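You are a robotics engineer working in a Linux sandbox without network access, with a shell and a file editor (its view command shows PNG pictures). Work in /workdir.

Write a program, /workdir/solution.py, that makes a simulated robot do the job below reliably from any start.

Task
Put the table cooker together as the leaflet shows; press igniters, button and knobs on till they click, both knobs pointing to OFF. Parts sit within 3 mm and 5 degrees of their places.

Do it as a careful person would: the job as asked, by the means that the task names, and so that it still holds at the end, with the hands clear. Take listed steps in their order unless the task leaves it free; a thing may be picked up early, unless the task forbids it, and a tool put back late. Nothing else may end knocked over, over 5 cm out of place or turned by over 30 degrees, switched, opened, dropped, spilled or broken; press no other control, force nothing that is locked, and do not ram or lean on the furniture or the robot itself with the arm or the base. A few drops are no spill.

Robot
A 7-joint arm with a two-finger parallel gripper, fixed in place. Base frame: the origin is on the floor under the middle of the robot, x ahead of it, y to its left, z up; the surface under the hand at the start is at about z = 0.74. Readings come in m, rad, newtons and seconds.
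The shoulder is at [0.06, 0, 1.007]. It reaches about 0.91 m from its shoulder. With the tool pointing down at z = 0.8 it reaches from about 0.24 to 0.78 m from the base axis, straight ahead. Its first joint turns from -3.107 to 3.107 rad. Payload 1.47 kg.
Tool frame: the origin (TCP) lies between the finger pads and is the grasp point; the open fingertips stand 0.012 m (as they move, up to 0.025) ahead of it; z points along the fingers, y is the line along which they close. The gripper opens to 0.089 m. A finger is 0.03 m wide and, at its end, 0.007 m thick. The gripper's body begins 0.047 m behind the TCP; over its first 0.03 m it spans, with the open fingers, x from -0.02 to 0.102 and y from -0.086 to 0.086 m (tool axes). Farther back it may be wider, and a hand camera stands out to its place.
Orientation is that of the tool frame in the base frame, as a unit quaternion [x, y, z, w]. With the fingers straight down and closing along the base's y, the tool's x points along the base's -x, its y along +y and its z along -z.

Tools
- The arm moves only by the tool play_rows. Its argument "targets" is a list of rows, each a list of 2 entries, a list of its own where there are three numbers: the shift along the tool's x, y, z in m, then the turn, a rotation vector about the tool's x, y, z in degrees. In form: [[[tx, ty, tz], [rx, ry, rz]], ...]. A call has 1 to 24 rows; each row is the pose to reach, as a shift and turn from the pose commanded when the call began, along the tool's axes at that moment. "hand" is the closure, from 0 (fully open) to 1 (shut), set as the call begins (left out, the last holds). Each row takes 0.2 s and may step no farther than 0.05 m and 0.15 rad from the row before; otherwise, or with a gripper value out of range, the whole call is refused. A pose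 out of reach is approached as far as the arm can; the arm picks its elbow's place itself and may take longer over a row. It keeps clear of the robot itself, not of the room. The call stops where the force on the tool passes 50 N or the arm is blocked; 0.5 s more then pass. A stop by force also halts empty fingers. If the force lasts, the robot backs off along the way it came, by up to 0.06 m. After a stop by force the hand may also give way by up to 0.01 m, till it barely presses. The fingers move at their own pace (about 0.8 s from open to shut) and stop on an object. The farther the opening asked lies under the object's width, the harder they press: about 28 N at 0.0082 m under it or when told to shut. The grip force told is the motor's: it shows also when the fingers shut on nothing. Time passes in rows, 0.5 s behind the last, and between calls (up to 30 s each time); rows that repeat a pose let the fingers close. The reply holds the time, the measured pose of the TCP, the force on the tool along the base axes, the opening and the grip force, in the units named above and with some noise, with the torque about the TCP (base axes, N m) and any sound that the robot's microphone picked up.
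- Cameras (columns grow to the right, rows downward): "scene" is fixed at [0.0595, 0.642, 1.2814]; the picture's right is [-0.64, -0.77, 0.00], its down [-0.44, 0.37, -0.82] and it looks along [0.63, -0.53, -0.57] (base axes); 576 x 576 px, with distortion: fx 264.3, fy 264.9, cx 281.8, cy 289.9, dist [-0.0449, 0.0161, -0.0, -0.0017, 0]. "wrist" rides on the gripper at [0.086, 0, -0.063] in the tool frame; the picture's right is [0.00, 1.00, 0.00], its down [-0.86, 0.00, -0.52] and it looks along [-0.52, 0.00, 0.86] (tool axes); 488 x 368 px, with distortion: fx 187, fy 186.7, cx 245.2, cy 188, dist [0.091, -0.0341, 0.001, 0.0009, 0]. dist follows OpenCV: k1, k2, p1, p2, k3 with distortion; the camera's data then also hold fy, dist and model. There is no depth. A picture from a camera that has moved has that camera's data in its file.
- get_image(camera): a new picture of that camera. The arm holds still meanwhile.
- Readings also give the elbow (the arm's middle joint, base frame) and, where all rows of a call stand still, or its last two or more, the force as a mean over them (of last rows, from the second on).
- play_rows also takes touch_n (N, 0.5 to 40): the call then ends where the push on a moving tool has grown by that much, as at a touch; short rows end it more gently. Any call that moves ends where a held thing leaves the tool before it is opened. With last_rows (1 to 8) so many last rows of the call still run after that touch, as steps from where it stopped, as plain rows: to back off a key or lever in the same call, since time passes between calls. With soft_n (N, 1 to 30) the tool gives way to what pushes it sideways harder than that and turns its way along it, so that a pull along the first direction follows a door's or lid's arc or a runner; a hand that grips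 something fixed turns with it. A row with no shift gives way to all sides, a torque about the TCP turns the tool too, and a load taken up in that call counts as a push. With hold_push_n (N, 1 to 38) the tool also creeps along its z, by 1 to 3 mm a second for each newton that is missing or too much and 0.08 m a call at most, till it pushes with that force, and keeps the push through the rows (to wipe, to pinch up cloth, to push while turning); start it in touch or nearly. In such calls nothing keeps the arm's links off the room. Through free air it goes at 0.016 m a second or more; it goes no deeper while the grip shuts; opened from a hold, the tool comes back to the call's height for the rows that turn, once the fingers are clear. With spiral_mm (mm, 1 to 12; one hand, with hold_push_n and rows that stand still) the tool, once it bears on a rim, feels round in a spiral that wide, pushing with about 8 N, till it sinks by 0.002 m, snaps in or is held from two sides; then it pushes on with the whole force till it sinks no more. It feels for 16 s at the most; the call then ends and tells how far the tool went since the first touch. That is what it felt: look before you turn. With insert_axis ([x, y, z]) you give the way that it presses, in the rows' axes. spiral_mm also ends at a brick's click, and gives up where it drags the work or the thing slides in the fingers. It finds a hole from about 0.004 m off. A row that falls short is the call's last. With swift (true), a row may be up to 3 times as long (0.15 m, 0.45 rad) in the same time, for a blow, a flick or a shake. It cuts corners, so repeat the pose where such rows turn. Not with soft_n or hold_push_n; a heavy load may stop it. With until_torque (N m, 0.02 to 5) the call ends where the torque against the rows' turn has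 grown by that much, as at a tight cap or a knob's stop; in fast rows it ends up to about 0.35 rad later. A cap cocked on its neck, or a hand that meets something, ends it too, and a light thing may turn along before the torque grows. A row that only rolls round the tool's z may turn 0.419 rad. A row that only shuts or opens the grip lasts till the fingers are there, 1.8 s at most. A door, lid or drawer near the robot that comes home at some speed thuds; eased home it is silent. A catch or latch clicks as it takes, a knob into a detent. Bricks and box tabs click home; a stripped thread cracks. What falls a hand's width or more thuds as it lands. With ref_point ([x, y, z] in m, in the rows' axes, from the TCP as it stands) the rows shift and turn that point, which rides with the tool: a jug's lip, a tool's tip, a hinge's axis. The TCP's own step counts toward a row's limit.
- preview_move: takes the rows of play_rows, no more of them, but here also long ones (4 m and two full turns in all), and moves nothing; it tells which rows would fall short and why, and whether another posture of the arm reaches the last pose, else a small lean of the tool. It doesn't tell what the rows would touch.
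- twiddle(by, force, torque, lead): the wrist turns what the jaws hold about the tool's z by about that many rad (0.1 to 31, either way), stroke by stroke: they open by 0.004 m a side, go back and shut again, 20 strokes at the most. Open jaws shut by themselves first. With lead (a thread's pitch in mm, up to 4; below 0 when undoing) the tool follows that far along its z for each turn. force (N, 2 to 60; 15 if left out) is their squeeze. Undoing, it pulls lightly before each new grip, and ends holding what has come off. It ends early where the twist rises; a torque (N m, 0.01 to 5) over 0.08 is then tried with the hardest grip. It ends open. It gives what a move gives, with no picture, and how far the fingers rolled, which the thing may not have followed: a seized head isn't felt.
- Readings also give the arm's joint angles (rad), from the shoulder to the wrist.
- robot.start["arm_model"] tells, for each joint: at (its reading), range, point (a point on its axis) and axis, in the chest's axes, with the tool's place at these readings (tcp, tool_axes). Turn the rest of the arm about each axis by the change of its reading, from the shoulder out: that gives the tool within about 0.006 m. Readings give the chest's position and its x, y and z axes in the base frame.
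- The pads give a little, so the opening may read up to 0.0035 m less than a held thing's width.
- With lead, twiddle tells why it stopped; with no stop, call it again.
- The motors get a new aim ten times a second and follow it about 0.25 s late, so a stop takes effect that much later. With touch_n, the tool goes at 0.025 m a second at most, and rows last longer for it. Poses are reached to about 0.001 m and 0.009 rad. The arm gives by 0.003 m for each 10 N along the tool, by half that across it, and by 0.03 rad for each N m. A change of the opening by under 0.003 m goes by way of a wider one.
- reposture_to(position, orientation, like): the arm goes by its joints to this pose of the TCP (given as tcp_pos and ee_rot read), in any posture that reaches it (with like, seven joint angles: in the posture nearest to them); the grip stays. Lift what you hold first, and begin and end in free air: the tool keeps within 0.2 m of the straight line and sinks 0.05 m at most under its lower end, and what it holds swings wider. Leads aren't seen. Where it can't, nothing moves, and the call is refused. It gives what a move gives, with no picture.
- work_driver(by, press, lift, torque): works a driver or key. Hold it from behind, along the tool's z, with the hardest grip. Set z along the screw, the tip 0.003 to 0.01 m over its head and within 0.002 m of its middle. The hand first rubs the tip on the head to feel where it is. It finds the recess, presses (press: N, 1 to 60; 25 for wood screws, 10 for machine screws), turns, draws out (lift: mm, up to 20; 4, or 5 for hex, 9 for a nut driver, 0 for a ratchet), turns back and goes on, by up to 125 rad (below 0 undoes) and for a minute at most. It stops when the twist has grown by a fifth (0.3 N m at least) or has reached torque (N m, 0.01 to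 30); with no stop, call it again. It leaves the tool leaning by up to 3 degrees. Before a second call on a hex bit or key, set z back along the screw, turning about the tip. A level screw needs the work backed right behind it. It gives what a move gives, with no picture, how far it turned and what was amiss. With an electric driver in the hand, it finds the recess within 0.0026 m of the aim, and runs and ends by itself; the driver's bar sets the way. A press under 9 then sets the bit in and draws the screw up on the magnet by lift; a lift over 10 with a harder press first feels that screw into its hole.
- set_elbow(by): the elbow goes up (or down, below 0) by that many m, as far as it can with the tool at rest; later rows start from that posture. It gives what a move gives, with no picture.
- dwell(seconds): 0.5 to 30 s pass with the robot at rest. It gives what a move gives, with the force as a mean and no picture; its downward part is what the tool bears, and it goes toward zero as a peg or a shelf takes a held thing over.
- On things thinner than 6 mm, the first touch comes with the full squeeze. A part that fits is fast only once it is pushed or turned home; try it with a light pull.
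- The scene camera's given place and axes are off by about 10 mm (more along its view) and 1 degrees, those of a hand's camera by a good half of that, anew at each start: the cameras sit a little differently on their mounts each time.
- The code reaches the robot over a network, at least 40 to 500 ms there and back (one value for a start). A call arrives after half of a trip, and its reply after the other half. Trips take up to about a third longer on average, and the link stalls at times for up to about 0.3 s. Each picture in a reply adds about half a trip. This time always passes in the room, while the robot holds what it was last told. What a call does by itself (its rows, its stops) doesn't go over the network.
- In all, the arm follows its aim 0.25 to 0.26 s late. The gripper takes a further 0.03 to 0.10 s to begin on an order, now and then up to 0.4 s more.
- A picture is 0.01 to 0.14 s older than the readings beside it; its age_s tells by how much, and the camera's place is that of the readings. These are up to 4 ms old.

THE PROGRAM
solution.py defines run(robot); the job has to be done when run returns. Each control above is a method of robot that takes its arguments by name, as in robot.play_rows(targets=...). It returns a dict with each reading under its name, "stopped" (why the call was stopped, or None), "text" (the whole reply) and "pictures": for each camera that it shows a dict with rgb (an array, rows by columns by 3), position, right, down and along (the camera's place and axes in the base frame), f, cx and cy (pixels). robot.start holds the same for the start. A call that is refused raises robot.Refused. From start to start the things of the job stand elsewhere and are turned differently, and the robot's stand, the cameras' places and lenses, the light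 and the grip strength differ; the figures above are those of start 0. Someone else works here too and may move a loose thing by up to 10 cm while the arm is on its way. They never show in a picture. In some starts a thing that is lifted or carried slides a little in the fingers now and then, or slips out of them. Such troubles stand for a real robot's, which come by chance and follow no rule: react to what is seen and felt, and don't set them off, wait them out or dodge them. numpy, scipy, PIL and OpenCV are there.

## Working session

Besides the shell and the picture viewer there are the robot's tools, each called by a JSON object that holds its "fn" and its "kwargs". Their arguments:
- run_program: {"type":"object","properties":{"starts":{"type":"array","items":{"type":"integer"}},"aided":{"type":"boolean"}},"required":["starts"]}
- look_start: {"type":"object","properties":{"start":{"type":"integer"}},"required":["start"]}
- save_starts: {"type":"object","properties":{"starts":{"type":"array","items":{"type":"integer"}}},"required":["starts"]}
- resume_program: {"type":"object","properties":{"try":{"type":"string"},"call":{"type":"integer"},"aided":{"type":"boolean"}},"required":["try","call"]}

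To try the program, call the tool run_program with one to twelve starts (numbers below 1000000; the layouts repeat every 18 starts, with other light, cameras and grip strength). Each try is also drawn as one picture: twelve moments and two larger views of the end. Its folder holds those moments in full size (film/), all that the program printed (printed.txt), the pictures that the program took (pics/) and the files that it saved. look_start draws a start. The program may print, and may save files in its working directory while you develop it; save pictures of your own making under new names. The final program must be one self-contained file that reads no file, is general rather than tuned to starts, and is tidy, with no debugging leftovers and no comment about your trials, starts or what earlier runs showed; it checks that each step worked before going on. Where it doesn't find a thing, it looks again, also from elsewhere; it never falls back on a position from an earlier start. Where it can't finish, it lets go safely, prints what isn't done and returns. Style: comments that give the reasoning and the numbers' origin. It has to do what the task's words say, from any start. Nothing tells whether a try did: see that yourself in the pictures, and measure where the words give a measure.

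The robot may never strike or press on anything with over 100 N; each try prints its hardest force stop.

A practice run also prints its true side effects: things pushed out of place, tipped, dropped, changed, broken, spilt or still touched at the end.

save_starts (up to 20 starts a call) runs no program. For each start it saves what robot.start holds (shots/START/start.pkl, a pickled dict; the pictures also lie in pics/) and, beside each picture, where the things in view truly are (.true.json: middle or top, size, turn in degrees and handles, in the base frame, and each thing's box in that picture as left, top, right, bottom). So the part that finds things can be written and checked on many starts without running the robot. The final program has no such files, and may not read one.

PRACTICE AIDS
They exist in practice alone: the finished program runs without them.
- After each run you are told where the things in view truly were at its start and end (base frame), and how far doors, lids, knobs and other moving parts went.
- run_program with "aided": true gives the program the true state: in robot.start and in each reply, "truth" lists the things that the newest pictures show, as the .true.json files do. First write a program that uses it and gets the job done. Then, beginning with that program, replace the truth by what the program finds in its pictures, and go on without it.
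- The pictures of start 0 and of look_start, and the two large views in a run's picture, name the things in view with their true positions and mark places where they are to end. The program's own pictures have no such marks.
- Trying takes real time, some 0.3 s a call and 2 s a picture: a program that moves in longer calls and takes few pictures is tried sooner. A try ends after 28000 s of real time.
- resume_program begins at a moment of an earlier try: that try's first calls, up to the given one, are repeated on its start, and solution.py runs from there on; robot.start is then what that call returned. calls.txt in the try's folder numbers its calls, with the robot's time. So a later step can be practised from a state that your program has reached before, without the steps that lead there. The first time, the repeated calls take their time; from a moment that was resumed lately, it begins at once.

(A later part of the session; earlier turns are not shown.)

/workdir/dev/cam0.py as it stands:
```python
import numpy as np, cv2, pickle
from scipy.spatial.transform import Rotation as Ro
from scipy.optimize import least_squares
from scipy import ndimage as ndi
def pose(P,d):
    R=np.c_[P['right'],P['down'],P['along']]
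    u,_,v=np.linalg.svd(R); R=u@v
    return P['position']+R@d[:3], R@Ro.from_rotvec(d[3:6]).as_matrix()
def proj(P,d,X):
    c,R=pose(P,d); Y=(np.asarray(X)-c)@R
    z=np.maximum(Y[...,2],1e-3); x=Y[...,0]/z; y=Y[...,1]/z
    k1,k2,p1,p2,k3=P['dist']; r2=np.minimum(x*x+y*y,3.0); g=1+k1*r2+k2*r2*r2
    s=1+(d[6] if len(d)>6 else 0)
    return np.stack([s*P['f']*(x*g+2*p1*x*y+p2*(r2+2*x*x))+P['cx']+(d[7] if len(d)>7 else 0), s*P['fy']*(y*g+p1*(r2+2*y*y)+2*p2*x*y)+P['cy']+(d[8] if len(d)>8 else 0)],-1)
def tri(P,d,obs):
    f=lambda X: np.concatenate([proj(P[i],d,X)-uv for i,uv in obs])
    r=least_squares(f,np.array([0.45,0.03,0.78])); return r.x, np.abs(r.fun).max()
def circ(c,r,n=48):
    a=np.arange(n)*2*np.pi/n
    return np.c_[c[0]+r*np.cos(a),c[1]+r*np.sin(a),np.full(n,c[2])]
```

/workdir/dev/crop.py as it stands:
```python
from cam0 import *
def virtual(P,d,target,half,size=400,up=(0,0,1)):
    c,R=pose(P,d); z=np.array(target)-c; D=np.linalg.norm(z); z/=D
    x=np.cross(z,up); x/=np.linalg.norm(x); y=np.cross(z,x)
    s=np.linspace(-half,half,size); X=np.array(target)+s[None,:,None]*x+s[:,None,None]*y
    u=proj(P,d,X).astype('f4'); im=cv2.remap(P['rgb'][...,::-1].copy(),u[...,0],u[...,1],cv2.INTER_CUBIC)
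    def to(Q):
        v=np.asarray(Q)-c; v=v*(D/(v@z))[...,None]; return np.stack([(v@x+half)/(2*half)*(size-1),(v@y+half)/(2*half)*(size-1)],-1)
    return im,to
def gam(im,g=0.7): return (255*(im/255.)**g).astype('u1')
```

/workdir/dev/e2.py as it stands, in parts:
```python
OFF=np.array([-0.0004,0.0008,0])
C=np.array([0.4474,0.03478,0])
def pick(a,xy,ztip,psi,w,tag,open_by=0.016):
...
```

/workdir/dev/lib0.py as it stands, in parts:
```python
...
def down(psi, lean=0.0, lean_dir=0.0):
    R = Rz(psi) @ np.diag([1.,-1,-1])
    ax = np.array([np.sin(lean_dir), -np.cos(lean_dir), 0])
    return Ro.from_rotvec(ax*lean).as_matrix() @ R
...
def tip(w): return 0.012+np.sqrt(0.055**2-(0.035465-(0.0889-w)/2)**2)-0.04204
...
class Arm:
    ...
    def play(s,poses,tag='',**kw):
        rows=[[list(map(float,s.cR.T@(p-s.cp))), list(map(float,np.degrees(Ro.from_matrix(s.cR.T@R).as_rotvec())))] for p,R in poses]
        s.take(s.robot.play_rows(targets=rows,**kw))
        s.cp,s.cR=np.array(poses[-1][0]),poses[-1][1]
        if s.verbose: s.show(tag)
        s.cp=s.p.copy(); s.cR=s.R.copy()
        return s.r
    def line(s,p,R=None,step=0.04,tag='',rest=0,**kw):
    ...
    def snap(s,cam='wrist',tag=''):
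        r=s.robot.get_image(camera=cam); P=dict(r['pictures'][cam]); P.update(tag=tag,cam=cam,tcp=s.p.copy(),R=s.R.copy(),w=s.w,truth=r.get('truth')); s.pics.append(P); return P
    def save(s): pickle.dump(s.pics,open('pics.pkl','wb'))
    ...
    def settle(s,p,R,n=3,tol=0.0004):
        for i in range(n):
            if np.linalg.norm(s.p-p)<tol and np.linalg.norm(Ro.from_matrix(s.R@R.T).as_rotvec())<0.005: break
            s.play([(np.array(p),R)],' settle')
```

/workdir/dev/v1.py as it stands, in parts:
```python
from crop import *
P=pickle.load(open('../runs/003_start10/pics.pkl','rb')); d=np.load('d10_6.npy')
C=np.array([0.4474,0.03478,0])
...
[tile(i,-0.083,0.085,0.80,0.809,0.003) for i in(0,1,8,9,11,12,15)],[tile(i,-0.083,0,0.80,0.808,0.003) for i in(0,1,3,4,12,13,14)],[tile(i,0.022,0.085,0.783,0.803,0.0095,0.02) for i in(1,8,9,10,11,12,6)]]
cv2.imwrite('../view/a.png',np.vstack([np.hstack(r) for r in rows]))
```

{"fn": "run_program", "kwargs": {"starts": [10], "aided": true}}

```text
start 10: the program ran to its end; ended at 323 s after 209 calls; force stops 4, the hardest at 50 N; side effects: none; picture: runs/004_start10/film.png
truly, at the start (base frame, m): table cooker middle [0.455, 0.034, 0.774], turned -90.0 degrees; drip ring middle [0.591, 0.484, 0.753], turned 3.0 degrees; large burner body middle [0.447, 0.42, 0.761], turned 3.0 degrees; large flame crown middle [0.679, 0.363, 0.746], turned -98.0 degrees; large flame cap middle [0.287, 0.14, 0.746], turned -2.0 degrees; pan support middle [0.298, 0.427, 0.765], turned 109.0 degrees; drip ring middle [0.606, -0.354, 0.754], turned 89.0 degrees; small burner body middle [0.671, -0.247, 0.753], turned 13.0 degrees; small flame crown middle [0.284, -0.053, 0.746], turned 156.0 degrees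; small flame cap middle [0.417, -0.196, 0.754], turned -90.0 degrees; pan support middle [0.383, -0.375, 0.769], turned -21.0 degrees; igniter middle [0.357, 0.242, 0.758], turned -10.0 degrees; gas knob middle [0.254, 0.222, 0.751], turned -64.0 degrees; gas knob middle [0.528, -0.248, 0.759], turned -66.0 degrees; spark button middle [0.325, -0.193, 0.755], turned -123.0 degrees; yellow prep board middle [0.445, -0.281, 0.747], turned -90.0 degrees
truly, at the end (base frame, m): table cooker middle [0.453, 0.034, 0.774], turned -90.0 degrees; drip ring middle [0.591, 0.484, 0.753], turned 3.0 degrees; large burner body middle [0.468, 0.119, 0.799], turned 0.0 degrees; large flame crown middle [0.662, 0.38, 0.746], turned -102.0 degrees; large flame cap middle [0.302, 0.141, 0.746], turned -3.0 degrees; pan support middle [0.298, 0.427, 0.765], turned 109.0 degrees; drip ring middle [0.668, 0.376, 0.746], turned 133.0 degrees; small burner body middle [0.671, -0.247, 0.753], turned 13.0 degrees; small flame crown middle [0.284, -0.053, 0.746], turned 156.0 degrees; small flame cap middle [0.417, -0.196, 0.754], turned -90.0 degrees; pan support middle [0.467, 0.12, 0.813], turned 0.0 degrees; igniter middle [0.439, 0.118, 0.798], turned -15.0 degrees; gas knob middle [0.254, 0.222, 0.751], turned -64.0 degrees; igniter middle [0.238, -0.229, 0.75], turned 148.0 degrees; gas knob middle [0.365, -0.052, 0.811], turned -90.0 degrees; spark button middle [0.364, 0.033, 0.808], turned -121.0 degrees
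 -0.2] [-0.1  0.1  0.2] F [-0.6, 0.6, -0.1] M [-0.03, -0.01, 0.03] w 0.0362 0.0 {}
 settle t 297.8 p [0.325, -0.1926, 0.7759] err [ 0.4 -0.4 -1.1] [-0.1  0.1 -0.3] F [0.4, -0.3, 0.8] M [0.01, -0.01, 0.02] w 0.0362 0.1 {}
 grip t 299.2 p [0.3251, -0.1926, 0.776] err [0.1 0.  0.1] [0. 0. 0.] F [0.5, -0.2, 0.4] M [-0.01, 0.02, -0.01] w 0.0196 28.0 {'mean force': [-0.45, 0.15, 0.0]}
 lift t 301.6 p [0.3241, -0.1916, 0.8909] err [-0.5  0.6  0.9] [ 0.2 -0.3  0.3] F [-0.2, 0.5, 0.2] M [0.03, 0.01, -0.01] w 0.0196 27.6 {'mean force': [-0.16, 0.43, 0.36]}
   seat z 0.829
 over t 306.2 p [0.365, 0.0349, 0.8426] err [-0.4  0.1  1.6] [ 0.   0.  -0.2] F [-0.2, -0.4, 0.2] M [0.01, -0.01, -0.02] w 0.0196 28.0 {}
 settle t 307.1 p [0.3662, 0.0351, 0.8413] err [0.8 0.3 0.3] [ 0.   0.  -0.2] F [-0.3, 0.5, -0.6] M [0.0, 0.02, -0.04] w 0.0196 28.0 {}
 settle t 308.1 p [0.3655, 0.0349, 0.841] err [0.1 0.1 0. ] [0.  0.  0.3] F [0.2, 0.0, 0.7] M [0.04, -0.05, -0.01] w 0.0196 27.9 {}
 settle t 309.1 p [0.3656, 0.0349, 0.8411] err [0.2 0.1 0.1] [ 0.   0.  -0.1] F [0.7, 0.3, 0.3] M [-0.03, -0.01, 0.01] w 0.0196 27.8 {}
 touch t 311.1 p [0.3657, 0.0351, 0.8368] err [ 0.3  0.3 10.8] [ 0.   0.  -0.1] F [0.2, 0.0, 0.1] M [-0.05, -0.02, 0.0] w 0.0196 28.2 {'stopped': "stopped in row 5: the force on the tool changed by as much as was asked; the commanded pose now lies on the row's line, as far along as the tool got", 'stopped in row 5': "the force on the tool changed by as much as was asked; the commanded pose now lies on the row's line, as far along as the tool got"}
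 spiral t 316.2 p [0.3642, 0.0334, 0.8274] err [-1.5 -1.7 -9.4] [-0.3  0.  -0.2] F [-0.6, -1.3, 0.7] M [-0.04, 0.02, 0.02] w 0.0196 27.8 {'stopped': 'stopped in row 4: it sank and bears again, or is held from two sides; the commanded pose is now the measured one', 'mean force': [-1.17, -0.49, 8.87], 'the tool went since the first touch': [-0.0018, -0.0016, -0.0094], 'heard': 'snap', 'stopped in row 4': 'it sank and bears again, or is held from two sides; the commanded pose is now the measured one'}
 open t 317.8 p [0.3643, 0.0334, 0.8274] err [0.1 0.  0. ] [ 0.2 -0.  -0. ] F [-0.6, 0.0, 0.3] M [-0.01, 0.04, 0.01] w 0.0307 0.1 {'mean force': [0.15, 0.24, 0.02]}
 up t 318.9 p [0.3632, 0.034, 0.8699] err [-1.1  0.6 -0.1] [-0.  -0.2  0. ] F [0.3, -0.4, 0.3] M [0.03, -0.03, -0.01] w 0.0307 0.1 {}
 t 322.5 p [0.4019, 0.0295, 0.9492] err [ 1.9 -0.5 -0.8] [-0.2  0.1  0.1] F [-0.7, -0.2, -0.4] M [-0.01, -0.04, 0.01] w 0.0307 0.1 {}
```

```bash
cd /workdir; cat > dev/short.py <<'EOF'
import sys,re
for l in sys.stdin:
    l=re.sub(r"'stopped in row \d+': (\"[^\"]*\"|'[^']*'),? ?","",l)
    l=re.sub(r"; the commanded pose[^\"]*?(got|one)","",l)
    l=re.sub(r"M \[[^\]]*\] ","",l)
    l=l.replace("the force on the tool changed by as much as was asked","TOUCH").replace("'mean force'","mf").replace("the tool went since the first touch","went").replace("'stopped': ","").replace("stopped in ","")
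    print(l.rstrip()[:int(sys.argv[1]) if len(sys.argv)>1 else 300])
EOF
python3 dev/short.py < runs/004_start10/printed.txt | head -42; echo ...;  python3 dev/short.py < runs/004_start10/printed.txt | tail -n +43 | grep -v settle | head -58
```

```text
ign hover t 11.4 p [0.3579, 0.2429, 0.81] err [1.3 0.1 0.2] [0.1 0.1 0. ] F [-0.5, 0.3, -0.3] w 0.0259 0.1 {}
 settle t 12.4 p [0.3563, 0.2423, 0.8097] err [-0.3 -0.5 -0.1] [0.2 0.1 0. ] F [0.3, -0.1, 0.4] w 0.0259 0.1 {}
 settle t 13.3 p [0.3574, 0.243, 0.8098] err [ 0.8  0.2 -0. ] [-0.3 -0.2 -0.2] F [0.6, -0.2, -0.7] w 0.0259 0.0 {}
 settle t 14.3 p [0.3561, 0.2423, 0.8098] err [-0.5 -0.5 -0. ] [0.2 0.1 0. ] F [0.5, 0.6, 1.4] w 0.0259 0.0 {}
 down t 16.6 p [0.3566, 0.2422, 0.7802] err [ 0.  -0.6  0.4] [0.1 0.1 0. ] F [-0.1, 0.4, -0.1] w 0.0259 0.0 {}
 settle t 17.6 p [0.3571, 0.2437, 0.7794] err [ 0.5  0.9 -0.4] [-0.3 -0.2  0. ] F [0.2, -0.1, -0.2] w 0.0259 0.1 {}
 settle t 18.6 p [0.3562, 0.2429, 0.78] err [-0.4  0.1  0.2] [0.2 0.1 0. ] F [0.1, 0.1, 0.4] w 0.0259 0.0 {}
 settle t 19.5 p [0.3568, 0.2422, 0.7802] err [ 0.2 -0.6  0.4] [-0.2 -0.2  0. ] F [0.9, 0.0, -0.2] w 0.0259 0.0 {}
 grip t 20.9 p [0.3569, 0.2423, 0.7799] err [ 0.1  0.1 -0.3] [0. 0. 0.] F [-0.3, 0.7, -0.1] w 0.0105 27.9 {mf: [-0.02, -0.08, 0.16]}
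 lift t 23.2 p [0.3559, 0.2439, 0.8908] err [-0.7  1.1  0.8] [ 0.2 -0.  -0.2] F [0.2, -0.5, 0.2] w 0.0105 27.6 {mf: [-0.26, -0.1, 0.51]}
   seat z 0.8198
 over t 27.4 p [0.4416, 0.1199, 0.8307] err [ 0.7  0.1 -0.1] [0.1 0.2 0. ] F [0.2, -0.5, -0.1] w 0.0105 28.1 {}
 settle t 28.4 p [0.4416, 0.12, 0.8307] err [ 0.7  0.2 -0.1] [0.1 0.2 0. ] F [1.0, 0.8, -1.1] w 0.0105 28.0 {}
 settle t 29.4 p [0.4416, 0.1202, 0.8308] err [ 0.7  0.4 -0. ] [-0.1 -0.6  0. ] F [0.6, 0.2, -0.2] w 0.0105 27.4 {}
 settle t 30.3 p [0.4406, 0.1195, 0.8316] err [-0.3 -0.3  0.8] [0.1 0.2 0. ] F [-0.3, 0.7, 0.3] w 0.0105 27.9 {}
 touch t 32.5 p [0.44, 0.1193, 0.8263] err [-0.9 -0.5  9.5] [0.1 0.2 0. ] F [1.1, -0.1, 1.4] w 0.0105 28.0 {"row 5: TOUCH", }
 spiral t 40.2 p [0.4404, 0.1191, 0.8172] err [ 0.4 -0.2 -9.1] [ 0.1 -1.9 -1.1] F [-0.5, 0.5, 2.4] w 0.0105 28.0 {'row 4: it sank and bears again, or is held from two sides', mf: [-3.09, -0.44, 8.21], 'went': [-0.0008, -0.0002, -0.001], }
 open t 42.7 p [0.4407, 0.1191, 0.8177] err [0.3 0.  0.5] [-0.1 -0.6 -0. ] F [2.2, 1.6, 2.4] w 0.0195 0.0 {mf: [0.48, -0.05, 0.92]}
 up t 44.0 p [0.4408, 0.1199, 0.869] err [ 0.1  0.8 -1. ] [0.2 0.5 0. ] F [0.6, -0.6, -0.1] w 0.021 0.0 {}
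ring hover t 49.8 p [0.6057, -0.3072, 0.8071] err [ 0.1 -0.7 -1.8] [-0.1  0.1  0. ] F [0.4, -0.9, -0.7] w 0.0385 0.0 {}
 settle t 50.8 p [0.6045, -0.3056, 0.8081] err [-1.1  0.9 -0.8] [-0.1  0.   0. ] F [-0.4, -0.3, -0.5] w 0.0385 0.1 {}
 settle t 51.7 p [0.6059, -0.3062, 0.8093] err [0.3 0.3 0.4] [-0.1  0.1  0. ] F [-0.1, -0.2, -0.3] w 0.0385 0.0 {}
 settle t 52.7 p [0.6057, -0.3073, 0.8094] err [ 0.1 -0.8  0.5] [ 0.2 -0.3  0.1] F [0.1, 0.4, 0.8] w 0.0385 0.0 {}
 down t 55.1 p [0.6057, -0.3061, 0.7783] err [ 0.1  0.4 -0.6] [0.  0.1 0. ] F [0.5, 0.3, 0.6] w 0.0385 0.0 {}
 settle t 56.1 p [0.6046, -0.3067, 0.7782] err [-1.  -0.2 -0.7] [-0.1  0.1  0. ] F [-0.2, -0.6, 0.5] w 0.0385 0.0 {}
 settle t 57.0 p [0.6065, -0.3068, 0.7806] err [ 0.9 -0.3  1.7] [-0.1  0.1  0.1] F [-0.3, 0.4, 0.0] w 0.0385 0.1 {}
 settle t 58.0 p [0.6058, -0.3067, 0.7776] err [ 0.2 -0.2 -1.3] [ 0.1 -0.2 -0.3] F [0.4, -0.2, 0.9] w 0.0385 0.0 {}
 grip t 59.4 p [0.606, -0.3068, 0.7778] err [ 0.2 -0.1  0.2] [-0.1 -0.1  0.1] F [0.1, -0.2, 0.7] w 0.0249 27.7 {mf: [0.07, -0.13, 0.18]}
 lift t 61.7 p [0.6059, -0.3065, 0.89] err [ 0.3 -0.   0. ] [ 0.1 -0.2 -0.2] F [0.1, 0.0, -0.8] w 0.0249 27.2 {mf: [-0.11, 0.04, 0.01]}
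   seat z 0.8259
 over t 66.2 p [0.4716, 0.1652, 0.8368] err [ 2.2 -1.3 -1.1] [0.1 0.1 0.2] F [0.1, -0.4, -0.6] w 0.0249 28.0 {}
 settle t 67.2 p [0.4689, 0.1669, 0.838] err [-0.5  0.4  0.1] [ 0.1  0.1 -0.3] F [0.1, 0.2, -0.7] w 0.0249 28.5 {}
 settle t 68.1 p [0.469, 0.167, 0.8377] err [-0.4  0.5 -0.2] [-0.3 -0.1  0.2] F [0.3, 0.9, 0.6] w 0.0249 27.5 {}
 settle t 69.1 p [0.4687, 0.1651, 0.8373] err [-0.7 -1.4 -0.6] [ 0.2  0.1 -0.3] F [-0.4, 0.6, -0.9] w 0.0249 28.3 {}
 touch t 72.1 p [0.4696, 0.167, 0.8252] err [0.2 0.5 2.3] [-0.2 -0.1  0.3] F [-0.6, -0.5, -0.1] w 0.0249 27.7 {"row 8: TOUCH", }
 open t 73.6 p [0.4697, 0.167, 0.8253] err [0.1 0.  0.1] [0. 0. 0.] F [0.5, -0.7, 0.4] w 0.0359 0.1 {mf: [0.23, -0.03, 0.26]}
 up t 74.9 p [0.4695, 0.1686, 0.8701] err [-0.2  1.6  0.1] [-0. -0. -0.] F [0.1, -0.2, -0.1] w 0.0359 0.1 {}
lbb hover t 80.5 p [0.4475, 0.4206, 0.8145] err [ 0.9 -0.2  0.9] [ 0.3  0.1 -0.3] F [-0.8, 0.0, 0.0] w 0.0579 0.0 {}
 settle t 81.6 p [0.4468, 0.4213, 0.8113] err [ 0.2  0.5 -2.3] [-0.1 -0.1  0.1] F [-0.2, -0.4, 0.3] w 0.0579 0.0 {}
 settle t 82.7 p [0.4463, 0.4213, 0.8143] err [-0.3  0.5  0.7] [-0.1 -0.1  0.1] F [0.1, -0.3, -0.4] w 0.0579 0.1 {}
 settle t 83.7 p [0.4463, 0.4212, 0.8142] err [-0.3  0.4  0.6] [-0.1 -0.1  0.1] F [0.4, -0.7, 0.1] w 0.0579 0.1 {}
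 down t 86.8 p [0.4458, 0.4234, 0.7836] err [-0.8  2.6 -0. ] [ 0.   0.3 -0.2] F [-1.2, -0.3, -0.3] w 0.0579 0.1 {}
...
 grip t 91.9 p [0.4466, 0.4206, 0.7833] err [0.  0.  0.1] [0. 0. 0.] F [0.1, -0.3, 0.2] w 0.0419 27.5 {mf: [-0.12, -0.03, 0.05]}
 lift t 94.2 p [0.4446, 0.4206, 0.8895] err [-2.  -0.2 -0.5] [-0.1 -0.   0.1] F [0.9, 1.1, -1.0] w 0.0419 27.1 {mf: [-0.11, -0.17, -0.24]}
   seat z 0.8236
 over t 97.8 p [0.4691, 0.1206, 0.8437] err [-0.3  0.8  2.1] [ 0.  -0.2  0.3] F [0.0, -0.5, -0.4] w 0.0419 27.5 {}
 touch t 104.1 p [0.469, 0.119, 0.8216] err [-0.4 -0.8  1. ] [ 0.3 -0.2 -0.2] F [-0.2, -0.3, -1.1] w 0.0419 27.3 {}
 spiral t 114.9 p [0.4659, 0.1187, 0.8206] err [-3.1 -0.3 -1. ] [ 0.5 -0.8 -1.5] F [-0.9, -1.2, -0.2] w 0.0419 27.6 {'row 4: it sank and bears again, or is held from two sides', mf: [0.25, -0.09, 7.23], 'went': [-0.0031, -0.0002, -0.0007], }
 open t 116.4 p [0.4658, 0.1187, 0.8203] err [-0.1  0.  -0.3] [0. 0. 0.] F [0.0, 0.2, -0.1] w 0.0523 0.0 {mf: [0.25, -0.1, -0.13]}
 up t 117.5 p [0.4651, 0.119, 0.8695] err [-0.7  0.3 -0.5] [ 0. -0. -0.] F [0.2, -0.5, -0.6] w 0.0523 0.2 {}
lfcr hover t 123.2 p [0.6785, 0.3655, 0.795] err [-0.1  1.7  0.4] [ 0.3  0.1 -0.2] F [0.3, 0.2, -0.8] w 0.0714 0.0 {}
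 down t 127.8 p [0.6781, 0.3639, 0.7864] err [-0.5  0.1 21.8] [ 0.1  0.1 -0.2] F [0.3, -0.5, -0.8] w 0.0714 0.1 {"row 1: TOUCH", }
 grip t 132.9 p [0.6824, 0.3638, 0.7765] err [ 3.1 -1.2  6.4] [-0.2 -0.3 -0. ] F [0.6, -0.4, 1.8] w 0.0002 20.3 {'row 1: the held thing left the tool', mf: [-3.36, 0.24, 20.62], }
 lift t 135.3 p [0.6706, 0.3645, 0.7864] err [  -8.     0.7 -103.6] [-0.9  1.8  0.5] F [-0.3, -0.1, -5.6] w 0.0002 21.5 {'row 3: the held thing left the tool', }
   seat z 0.8346
 over t 140.6 p [0.4689, 0.1184, 0.845] err [-0.5 -1.4  0.4] [-0.1  0.1  0.1] F [-0.2, -0.5, -0.2] w 0.0002 21.9 {}
 touch t 145.9 p [0.4694, 0.1197, 0.8374] err [-0.  -0.1  5.8] [ 0.1 -0.2  0. ] F [0.1, -1.1, 0.4] w 0.0002 21.2 {"row 6: TOUCH", }
 spiral t 163.0 p [0.4683, 0.1198, 0.8375] err [-1.1  0.1  0.1] [-0.2  0.  -0.9] F [2.4, -4.6, 9.0] w 0.0002 21.5 {mf: [-0.54, -0.86, 8.04], 'went': [-0.0022, -0.0005, 0.0]}
 open t 165.0 p [0.4692, 0.1193, 0.838] err [ 0.9 -0.5  0.5] [-0.1  0.2 -0.1] F [-0.7, -0.9, 2.6] w 0.0108 0.1 {mf: [-0.42, -0.8, 2.83]}
 up t 166.2 p [0.4655, 0.1222, 0.8652] err [-3.7  2.9 -4.8] [-0.  -0.1  1. ] F [0.3, -0.8, -0.7] w 0.0108 0.1 {}
lfc hover t 172.2 p [0.2865, 0.1414, 0.8094] err [-0.1  0.6 14.2] [ 0.   0.5 -0.3] F [-2.3, -1.1, -0.5] w 0.0741 0.1 {'row 3: the force on the tool passed its limit at 50 N (the readings are from after the stop)', }
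 down t 176.8 p [0.2853, 0.1404, 0.7914] err [-1.3 -0.4 26.2] [-0.  -0.2  0.3] F [-4.6, -1.5, 1.8] w 0.0736 0.1 {"row 1: TOUCH", }
 grip t 181.4 p [0.2921, 0.144, 0.7764] err [7.  1.  2.5] [ 0.1 -1.1 -0.6] F [-0.3, 0.6, 0.2] w 0.0596 0.0 {'row 1: the force on the tool passed its limit at 50 N (the readings are from after the stop)', mf: [-18.57, -8.32, 36.03], }
 lift t 183.7 p [0.2852, 0.1402, 0.892] err [-1.4 -0.6  2. ] [ 0.   0.2 -0.2] F [0.2, 0.4, -0.6] w 0.0596 0.1 {mf: [-0.28, -0.32, 0.43]}
   seat z 0.8402
 over t 187.9 p [0.4682, 0.1197, 0.8509] err [-1.2 -0.1 -1.3] [ 0.1  0.  -0.1] F [0.5, 0.3, -0.6] w 0.0596 0.0 {}
 touch t 193.6 p [0.4707, 0.1209, 0.8379] err [1.3 1.1 0.7] [ 0.1 -0.1  0.3] F [0.3, 0.0, 0.0] w 0.0596 0.0 {}
 spiral t 212.8 p [0.4692, 0.1209, 0.8072] err [ -1.5   0.  -30.7] [-0.2 -0.2 -0.3] F [2.9, -1.8, 7.2] w 0.0596 2.4 {mf: [2.07, -1.71, 7.04], 'went': [-0.0014, -0.0001, 0.0003]}
 open t 214.7 p [0.4683, 0.1197, 0.8064] err [-0.9 -1.2 -0.8] [-0.2  0.2 -0. ] F [-1.4, -2.7, -1.3] w 0.0694 0.0 {mf: [-0.28, -1.72, -0.71]}
 up t 216.0 p [0.4657, 0.1226, 0.8662] err [-2.6  2.9 -3.8] [ 0.7 -0.2  0.1] F [0.2, -0.6, 0.1] w 0.0702 0.1 {}
ps hover t 222.1 p [0.336, -0.3561, 0.8313] err [0.1 0.2 0.7] [-0.1 -0.1  0. ] F [-0.4, 0.1, -0.8] w 0.0216 0.2 {}
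 down t 227.5 p [0.3364, -0.3549, 0.8008] err [0.5 1.4 0.2] [ 0.   0.  -0.1] F [-0.8, 0.5, 0.5] w 0.0216 0.0 {}
 grip t 231.7 p [0.3358, -0.3567, 0.801] err [-0.1 -0.1  0. ] [0. 0. 0.] F [-0.3, -0.1, -0.3] w 0.006 27.4 {mf: [-0.02, -0.12, 0.07]}
 lift t 234.0 p [0.3367, -0.3565, 0.8897] err [ 0.8 -0.2 -0.3] [0.1 0.3 0. ] F [-0.2, 0.3, -1.7] w 0.006 27.6 {mf: [0.01, 0.15, -1.3]}
   seat z 0.8441
 over t 238.5 p [0.4184, 0.1186, 0.858] err [-1.  -1.2 -0.1] [0.2 0.2 0.3] F [-0.7, 0.8, -2.1] w 0.006 27.1 {}
 touch t 242.7 p [0.4208, 0.1199, 0.8532] err [ 1.4  0.1 12.1] [-0.1  0.1 -0.1] F [-0.3, 0.6, -2.4] w 0.006 27.6 {"row 5: TOUCH", }
 spiral t 247.1 p [0.4163, 0.1197, 0.8451] err [-4.5 -0.2 -8.1] [-0.1  0.2  0.5] F [0.9, -1.0, -2.1] w 0.006 27.8 {'row 4: it sank and bears again, or is held from two sides', mf: [-1.1, -0.87, 5.55], 'went': [-0.0053, -0.0004, -0.0079], }
 open t 248.6 p [0.4169, 0.1201, 0.8447] err [ 0.6  0.4 -0.4] [ 0.1 -0.1 -0. ] F [-0.1, -0.5, 0.4] w 0.0169 0.0 {mf: [-0.02, -0.13, -0.79]}
 up t 249.5 p [0.4174, 0.1194, 0.8707] err [ 0.5 -0.7  0.7] [ 0.  -0.1  0.1] F [0.5, -0.5, 0.0] w 0.0169 0.0 {}
gk hover t 254.7 p [0.5255, -0.2483, 0.8144] err [-2.1 -1.1  0.6] [-0.4 -0.2 -0. ] F [1.1, 0.8, 1.2] w 0.0266 0.1 {}
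 down t 259.9 p [0.5271, -0.2477, 0.7831] err [-0.5 -0.5 -0.7] [ 0.  0. -0.] F [0.3, 0.2, 0.2] w 0.0266 0.1 {}
 grip t 264.1 p [0.527, -0.2473, 0.7835] err [ 0.  -0.1  0.1] [0. 0. 0.] F [-0.1, 0.3, -0.3] w 0.0119 27.9 {mf: [-0.13, -0.17, 0.11]}
 lift t 266.4 p [0.5285, -0.2469, 0.8898] err [ 0.9  0.3 -0.2] [ 0.  0. -0.] F [-0.5, -0.4, -0.5] w 0.0119 27.9 {mf: [0.12, 0.16, 0.42]}
   seat z 0.8358
 over t 269.9 p [0.3648, -0.0496, 0.8459] err [-0.6  0.6 -1.9] [-0.   0.1 -0.2] F [-0.3, -0.2, -0.3] w 0.0119 27.6 {}
 touch t 274.7 p [0.3656, -0.0504, 0.8443] err [ 0.2 -0.2 11.5] [ 0.   0.  -0.2] F [0.0, 0.1, -0.1] w 0.0119 27.9 {"row 4: TOUCH", }
 spiral t 279.6 p [0.3639, -0.0521, 0.8357] err [-1.7 -1.7 -8.6] [ 0.1 -0.2 -0.1] F [1.5, 1.0, -0.3] w 0.0119 28.3 {'row 4: it sank and bears again, or is held from two sides', mf: [-1.14, 0.06, 8.59], 'went': [-0.0014, -0.0015, -0.0085], 'heard': 'snap', }
 open t 281.2 p [0.364, -0.0521, 0.8356] err [ 0.1  0.  -0.1] [0.  0.1 0.1] F [-0.1, -0.9, 0.5] w 0.0227 0.1 {mf: [-0.15, 0.21, -0.08]}
 up t 282.9 p [0.3651, -0.0518, 0.8686] err [ 1.1  0.3 -1.4] [ 0.  0. -0.] F [0.4, -0.5, 0.7] w 0.0227 0.0 {}
sb hover t 289.0 p [0.3256, -0.1929, 0.8054] err [ 1.  -0.7 -1.6] [-0.1  0.1  0.3] F [0.0, 0.7, 1.0] w 0.0362 0.1 {}
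 down t 294.9 p [0.3238, -0.1943, 0.777] err [-0.8 -2.1  0. ] [ 0.1 -0.2 -0.3] F [0.3, -0.3, -0.2] w 0.0362 0.1 {}
 grip t 299.2 p [0.3251, -0.1926, 0.776] err [0.1 0.  0.1] [0. 0. 0.] F [0.5, -0.2, 0.4] w 0.0196 28.0 {mf: [-0.45, 0.15, 0.0]}
 lift t 301.6 p [0.3241, -0.1916, 0.8909] err [-0.5  0.6  0.9] [ 0.2 -0.3  0.3] F [-0.2, 0.5, 0.2] w 0.0196 27.6 {mf: [-0.16, 0.43, 0.36]}
   seat z 0.829
 over t 306.2 p [0.365, 0.0349, 0.8426] err [-0.4  0.1  1.6] [ 0.   0.  -0.2] F [-0.2, -0.4, 0.2] w 0.0196 28.0 {}
 touch t 311.1 p [0.3657, 0.0351, 0.8368] err [ 0.3  0.3 10.8] [ 0.   0.  -0.1] F [0.2, 0.0, 0.1] w 0.0196 28.2 {"row 5: TOUCH", }
 spiral t 316.2 p [0.3642, 0.0334, 0.8274] err [-1.5 -1.7 -9.4] [-0.3  0.  -0.2] F [-0.6, -1.3, 0.7] w 0.0196 27.8 {'row 4: it sank and bears again, or is held from two sides', mf: [-1.17, -0.49, 8.87], 'went': [-0.0018, -0.0016, -0.0094], 'heard': 'snap', }
 open t 317.8 p [0.3643, 0.0334, 0.8274] err [0.1 0.  0. ] [ 0.2 -0.  -0. ] F [-0.6, 0.0, 0.3] w 0.0307 0.1 {mf: [0.15, 0.24, 0.02]}
 up t 318.9 p [0.3632, 0.034, 0.8699] err [-1.1  0.6 -0.1] [-0.  -0.2  0. ] F [0.3, -0.4, 0.3] w 0.0307 0.1 {}Exception ignored on flushing sys.stdout:
BrokenPipeError: [Errno 32] Broken pipe
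```

```bash
cd /workdir; cat > dev/sheet.py <<'EOF'
import pickle, cv2, numpy as np, sys
P=pickle.load(open(sys.argv[1]+'/pics.pkl','rb'))
idx=eval(sys.argv[2]) if len(sys.argv)>2 else range(len(P))
idx=[i for i in idx if i<len(P)]
cols=int(sys.argv[3]) if len(sys.argv)>3 else 4
I=[]
for i in idx:
    im=(255*(P[i]['rgb'][...,::-1]/255.)**0.75).astype('u1').copy()
    if im.shape[0]!=368: im=cv2.resize(im,(368,368)); im=np.pad(im,((0,0),(0,120),(0,0)))
    cv2.putText(im,f"{i} {P[i].get('tag','')}",(5,20),0,0.6,(255,0,255),2); I.append(im)
while len(I)%cols: I.append(0*I[0])
cv2.imwrite('/workdir/view/a.png',np.vstack([np.hstack(I[r:r+cols]) for r in range(0,len(I),cols)]))
EOF
python3 dev/sheet.py runs/004_start10 "[0,1,2,4,5,6,7,9,11,13,14,15]"
```

```text
(no output)
```

View /workdir/view/a.png

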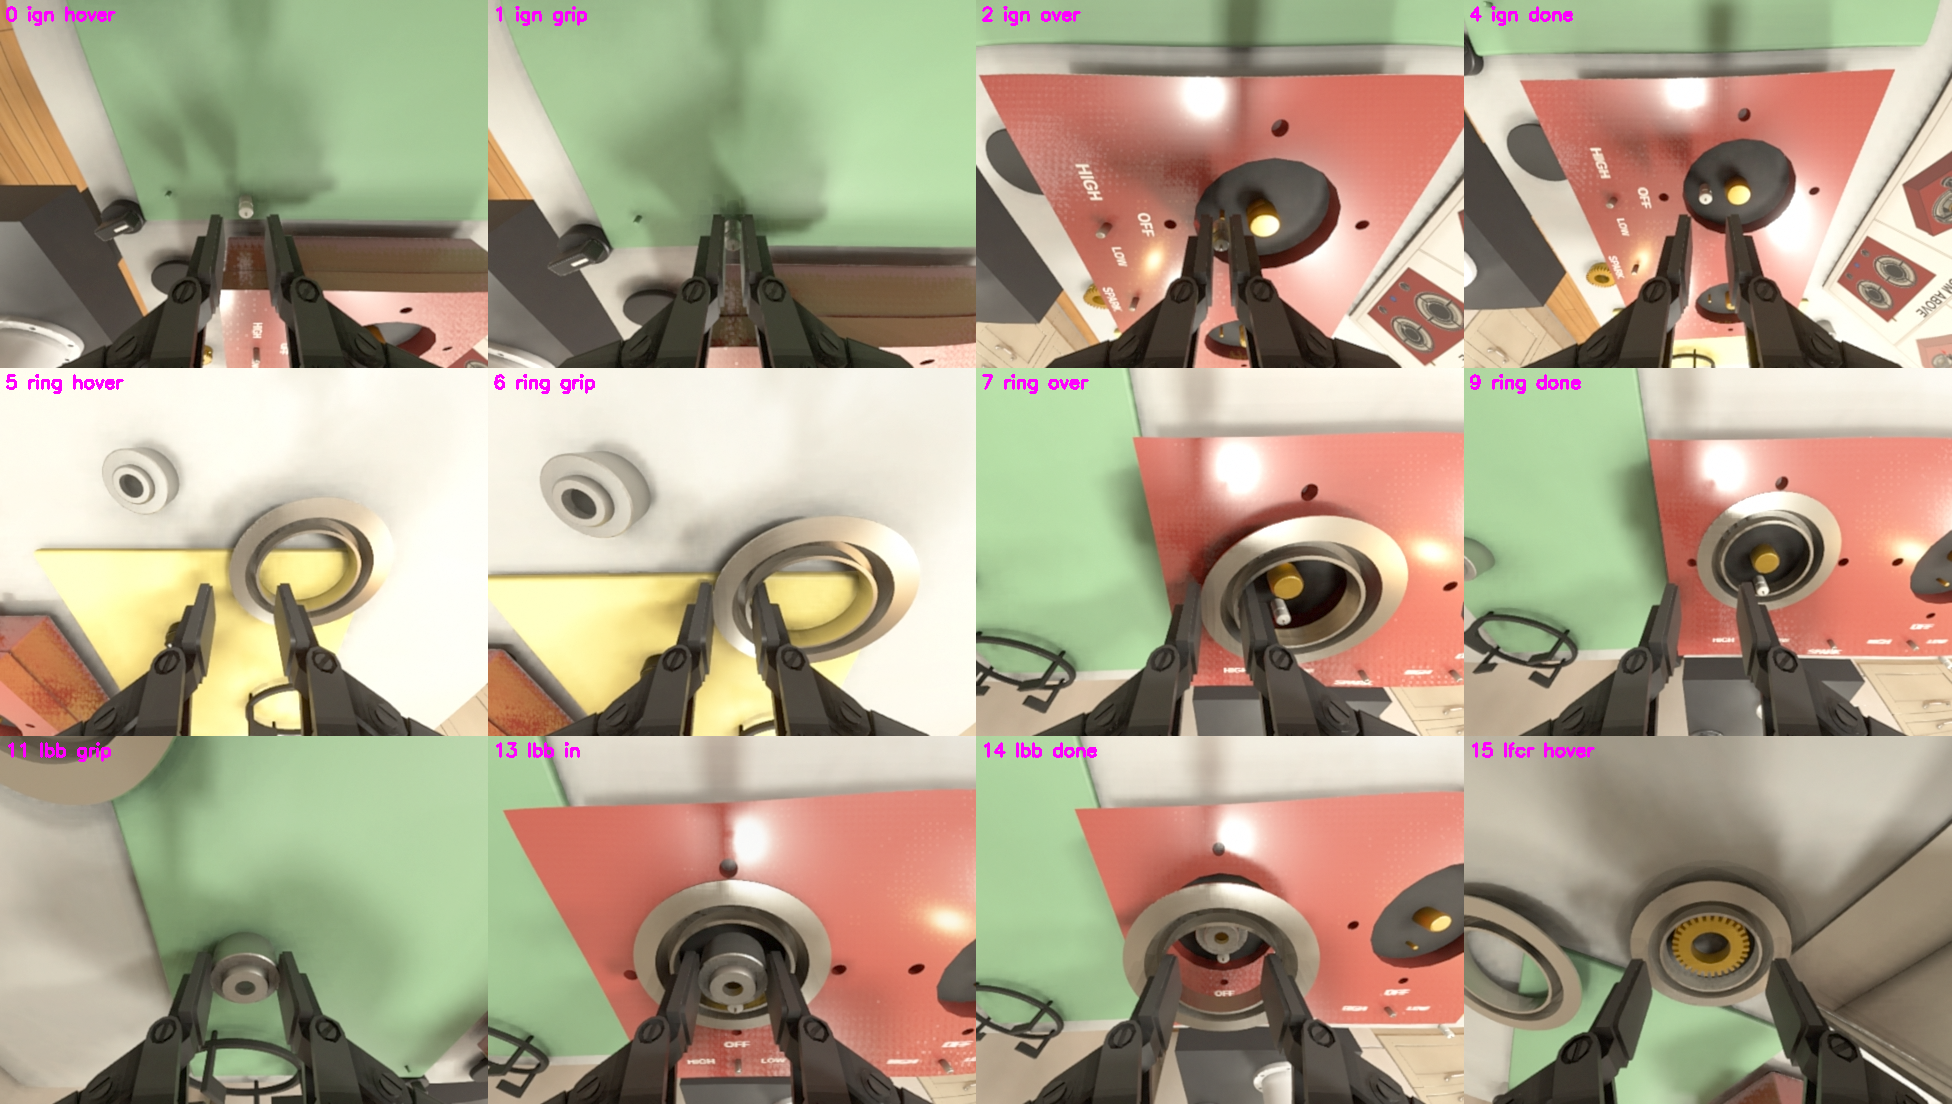

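```bash
cd /workdir/dev; sed -n '1,/^def run/p' e2.py | head -n -1 > e2lib.py; cat > e3.py <<'EOF'
def run(robot):
    a=Arm(robot); D=np.radians
    try:
        S=robot.start['pictures']['scene']; c=S['position']
        a.verbose=False
        for psi,w in [(115,0.089),(115,0.05),(115,0.01),(25,0.01),(25,0.089)]:
            d=np.array([np.cos(D(-65)),np.sin(D(-65)),0])
            p=c+0.20*d+[0,0,-0.24]
            a.line(p,down(D(psi)),hand=1-w/0.089,rest=4); a.snap('scene'); a.snap()
        pick(a,np.array([0.357,0.242])+OFF[:2],0.748+0.010,D(90),0.010,'ign')
        w=0.010; R=down(D(0)); p=np.r_[C[:2]+[-0.0065,0.085],0.786+0.010+tip(w)]
        a.verbose=False; a.line([p[0],p[1],0.89],R); a.verbose=True
        print('seat',p)
        a.line(p+[0,0,0.013],R,tag=' over'); a.settle(p+[0,0,0.013],R)
        for k in range(16):
            a.play([(np.r_[a.cp[:2],a.cp[2]-0.0015],a.cR)]*3,' step')
            if a.r['mean force'][2]>30: break
        a.line(a.cp+[0,0,0.008],step=0.001,touch_n=6,tag='pull')
    finally: a.save()
EOF
cat lib0.py e2lib.py e3.py > ../solution.py
```

```text
(no output)
```

{"fn": "run_program", "kwargs": {"starts": [10], "aided": true}}

```text
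start 10: the program ran to its end; ended at 75 s after 53 calls; force stops 0; side effects: ringcooker igniter0 is still touched; picture: runs/005_start10/film.png
truly, at the start (base frame, m): table cooker middle [0.455, 0.034, 0.774], turned -90.0 degrees; drip ring middle [0.591, 0.484, 0.753], turned 3.0 degrees; large burner body middle [0.447, 0.42, 0.761], turned 3.0 degrees; large flame crown middle [0.679, 0.363, 0.746], turned -98.0 degrees; large flame cap middle [0.287, 0.14, 0.746], turned -2.0 degrees; pan support middle [0.298, 0.427, 0.765], turned 109.0 degrees; drip ring middle [0.606, -0.354, 0.754], turned 89.0 degrees; small burner body middle [0.671, -0.247, 0.753], turned 13.0 degrees; small flame crown middle [0.284, -0.053, 0.746], turned 156.0 degrees; small flame cap middle [0.417, -0.196, 0.754], turned -90.0 degrees; pan support middle [0.383, -0.375, 0.769], turned -21.0 degrees; igniter middle [0.357, 0.242, 0.758], turned -10.0 degrees; gas knob middle [0.254, 0.222, 0.751], turned -64.0 degrees; gas knob middle [0.528, -0.248, 0.759], turned -66.0 degrees; spark button middle [0.325, -0.193, 0.755], turned -123.0 degrees; yellow prep board middle [0.445, -0.281, 0.747], turned -90.0 degrees
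truly, at the end (base frame, m): table cooker middle [0.455, 0.034, 0.774], turned -90.0 degrees; drip ring middle [0.591, 0.484, 0.753], turned 3.0 degrees; large burner body middle [0.447, 0.42, 0.761], turned 3.0 degrees; large flame crown middle [0.679, 0.363, 0.746], turned -98.0 degrees; large flame cap middle [0.287, 0.14, 0.746], turned -2.0 degrees; pan support middle [0.298, 0.427, 0.765], turned 109.0 degrees; drip ring middle [0.606, -0.354, 0.754], turned 89.0 degrees; small flame crown middle [0.284, -0.053, 0.746], turned 156.0 degrees; pan support middle [0.383, -0.375, 0.769], turned -21.0 degrees; igniter middle [0.441, 0.119, 0.797], turned -99.0 degrees; gas knob middle [0.254, 0.222, 0.751], turned -64.0 degrees; igniter middle [0.238, -0.229, 0.75], turned 148.0 degrees; spark button middle [0.325, -0.193, 0.755], turned -123.0 degrees; green prep board middle [0.445, 0.349, 0.747], turned -90.0 degrees; table cooker leaflet middle [0.746, 0.086, 0.873], turned -94.0 degrees; yellow prep board middle [0.445, -0.281, 0.747], turned -90.0 degrees
6]}
 step t 54.2 p [0.4396, 0.1199, 0.8293] err [-0.5 -0.4  1.4] [ 0.1 -0.2 -0. ] F [0.2, 0.4, 3.4] M [0.05, 0.01, 0.01] w 0.0103 28.4 {'mean force': [0.69, 0.24, 2.12]}
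 step t 55.6 p [0.44, 0.1199, 0.8292] err [0.4 0.  1.4] [-0.1 -0.   0. ] F [-1.2, 0.2, 6.2] M [-0.03, 0.01, -0.02] w 0.0103 27.9 {'mean force': [-1.69, -0.61, 6.85]}
 step t 57.0 p [0.4403, 0.1201, 0.8292] err [0.3 0.2 1.5] [ 0.1 -0.1 -0. ] F [-0.7, 0.1, 8.3] M [-0.01, 0.01, -0.05] w 0.0103 27.8 {'mean force': [-0.86, 0.14, 8.62]}
 step t 58.3 p [0.4407, 0.1191, 0.8247] err [ 0.4 -1.  -3. ] [-0.1 -0.1 -0.1] F [2.2, -1.9, 1.9] M [-0.04, -0.08, -0.03] w 0.0103 27.9 {'mean force': [-0.13, -0.6, 7.17]}
 step t 59.7 p [0.4408, 0.1191, 0.8232] err [0.1 0.  0. ] [0. 0. 0.] F [3.4, -0.6, 1.1] M [-0.02, -0.12, -0.03] w 0.0103 28.0 {'mean force': [2.99, -0.7, 0.66]}
 step t 61.0 p [0.4407, 0.119, 0.8217] err [-0.1 -0.1 -0. ] [ 0.1 -0.   0. ] F [2.7, -0.3, 0.8] M [-0.01, -0.09, 0.01] w 0.0103 27.8 {'mean force': [2.79, -0.67, 1.09]}
 step t 62.4 p [0.4408, 0.1189, 0.8206] err [ 0.1 -0.1  0.4] [-0.1  0.  -0. ] F [2.5, -1.3, 3.0] M [-0.09, -0.08, 0.0] w 0.0103 27.9 {'mean force': [2.21, -0.87, 3.61], 'heard': 'snap'}
 step t 63.7 p [0.4408, 0.1189, 0.8206] err [0.  0.  1.5] [ 0.   0.1 -0. ] F [1.2, -1.1, 6.3] M [-0.05, 0.01, 0.02] w 0.0103 28.1 {'mean force': [0.89, -1.74, 6.29]}
 step t 65.0 p [0.4409, 0.119, 0.8205] err [0.1 0.1 1.4] [-0.1  0.2 -0. ] F [-2.8, -3.0, 12.5] M [-0.11, 0.12, 0.04] w 0.0103 27.4 {'mean force': [-2.62, -2.4, 11.4]}
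 step t 66.4 p [0.4408, 0.1191, 0.8205] err [-0.1  0.1  1.5] [ 0.1 -0.2  0. ] F [-2.3, -2.3, 13.1] M [-0.08, 0.09, 0.01] w 0.0103 28.2 {'mean force': [-2.91, -2.21, 13.11]}
 step t 67.8 p [0.4409, 0.1192, 0.8205] err [0.1 0.1 1.5] [-0.2  0.1 -0.1] F [-6.0, -5.0, 18.7] M [-0.14, 0.2, -0.05] w 0.0103 27.9 {'mean force': [-5.33, -4.84, 18.33]}
 step t 69.2 p [0.4409, 0.1192, 0.8204] err [0.  0.  1.4] [ 0.2 -0.1  0.1] F [-4.4, -3.0, 19.8] M [-0.07, 0.16, 0.01] w 0.0103 27.8 {'mean force': [-5.33, -3.52, 20.29]}
 step t 70.5 p [0.4409, 0.1192, 0.8204] err [0.  0.  1.5] [0. 0. 0.] F [-6.0, -3.9, 23.0] M [-0.07, 0.21, 0.02] w 0.0103 28.1 {'mean force': [-6.73, -3.77, 22.16]}
 step t 71.9 p [0.4409, 0.1192, 0.8204] err [0.  0.  1.5] [0. 0. 0.] F [-8.7, -3.9, 26.4] M [-0.12, 0.23, 0.01] w 0.0103 27.8 {'mean force': [-8.64, -4.15, 27.18]}
pull t 74.5 p [0.4409, 0.1192, 0.8203] err [ 0.   0.  -8.1] [-0.  -0.1  0. ] F [-1.0, -2.1, 8.1] M [-0.04, -0.03, 0.0] w 0.0103 27.7 {}
```

```bash
cd /workdir/dev; cat > v2.py <<'EOF'
from crop import *
P=pickle.load(open('../runs/005_start10/pics.pkl','rb')); d=np.load('d10_6.npy')
def rect(p,dd,plane,half,ctr,size,grid):
    s=np.linspace(-half,half,size); A,B=np.meshgrid(s+ctr[0],-s+ctr[1])
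    L=plane(A,B); X=L@p['R'].T+p['tcp']; u=proj(p,dd,X).astype('f4'); im=gam(cv2.remap(p['rgb'][...,::-1].copy(),u[...,0],u[...,1],cv2.INTER_CUBIC),0.5)
    for g in np.arange(-30,31)*grid:
        x=int((g-ctr[0]+half)/(2*half)*(size-1)+.5); y=int((-(g-ctr[1])+half)/(2*half)*(size-1)+.5)
        col=(0,0,255) if abs(g)<1e-9 else (255,255,0)
        if 0<=x<size: im[::4,x]=col; cv2.putText(im,str(round(g*1000)),(x+2,12),0,0.35,(255,0,255))
        if 0<=y<size: im[y,::4]=col; cv2.putText(im,str(round(g*1000)),(2,y-2),0,0.35,(255,0,255))
    return im
z=np.zeros(6)
r1=[rect(P[i],z,lambda A,B:np.stack([0*A,A,-B],-1),0.12,(0,0.08),600,0.02) for i in(0,2,4)]
r2=[rect(P[6],z,lambda A,B:np.stack([A,0*A,-B],-1),0.12,(0.03,0.08),600,0.02),rect(P[1],d,lambda A,B:np.stack([A,0*A+0.0445,-B],-1),0.04,(0,0.01),600,0.005),rect(P[1],d,lambda A,B:np.stack([A,0*A-0.0445,-B],-1),0.04,(0,0.01),600,0.005)]
cv2.imwrite('../view/a.png',np.vstack([np.hstack(r1),np.hstack(r2)]))
for p in P[:10]:
    if p['cam']=='wrist': print(np.round((p['position']-p['tcp'])@p['R']*1000,2), np.round(p['along']@p['R'],4))
EOF
python3 v2.py
```

```text
[ 8.678e+01 -4.000e-02 -6.319e+01] [-5.173e-01 -3.000e-04  8.559e-01]
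[ 86.94   0.24 -63.39] [-0.5174 -0.0011  0.8557]
[ 86.94   0.24 -63.49] [-0.5174 -0.0011  0.8557]
[ 85.81  -0.7  -63.19] [-0.5178 -0.0011  0.8555]
[ 86.18  -0.63 -63.38] [-0.5163 -0.0021  0.8564]
```

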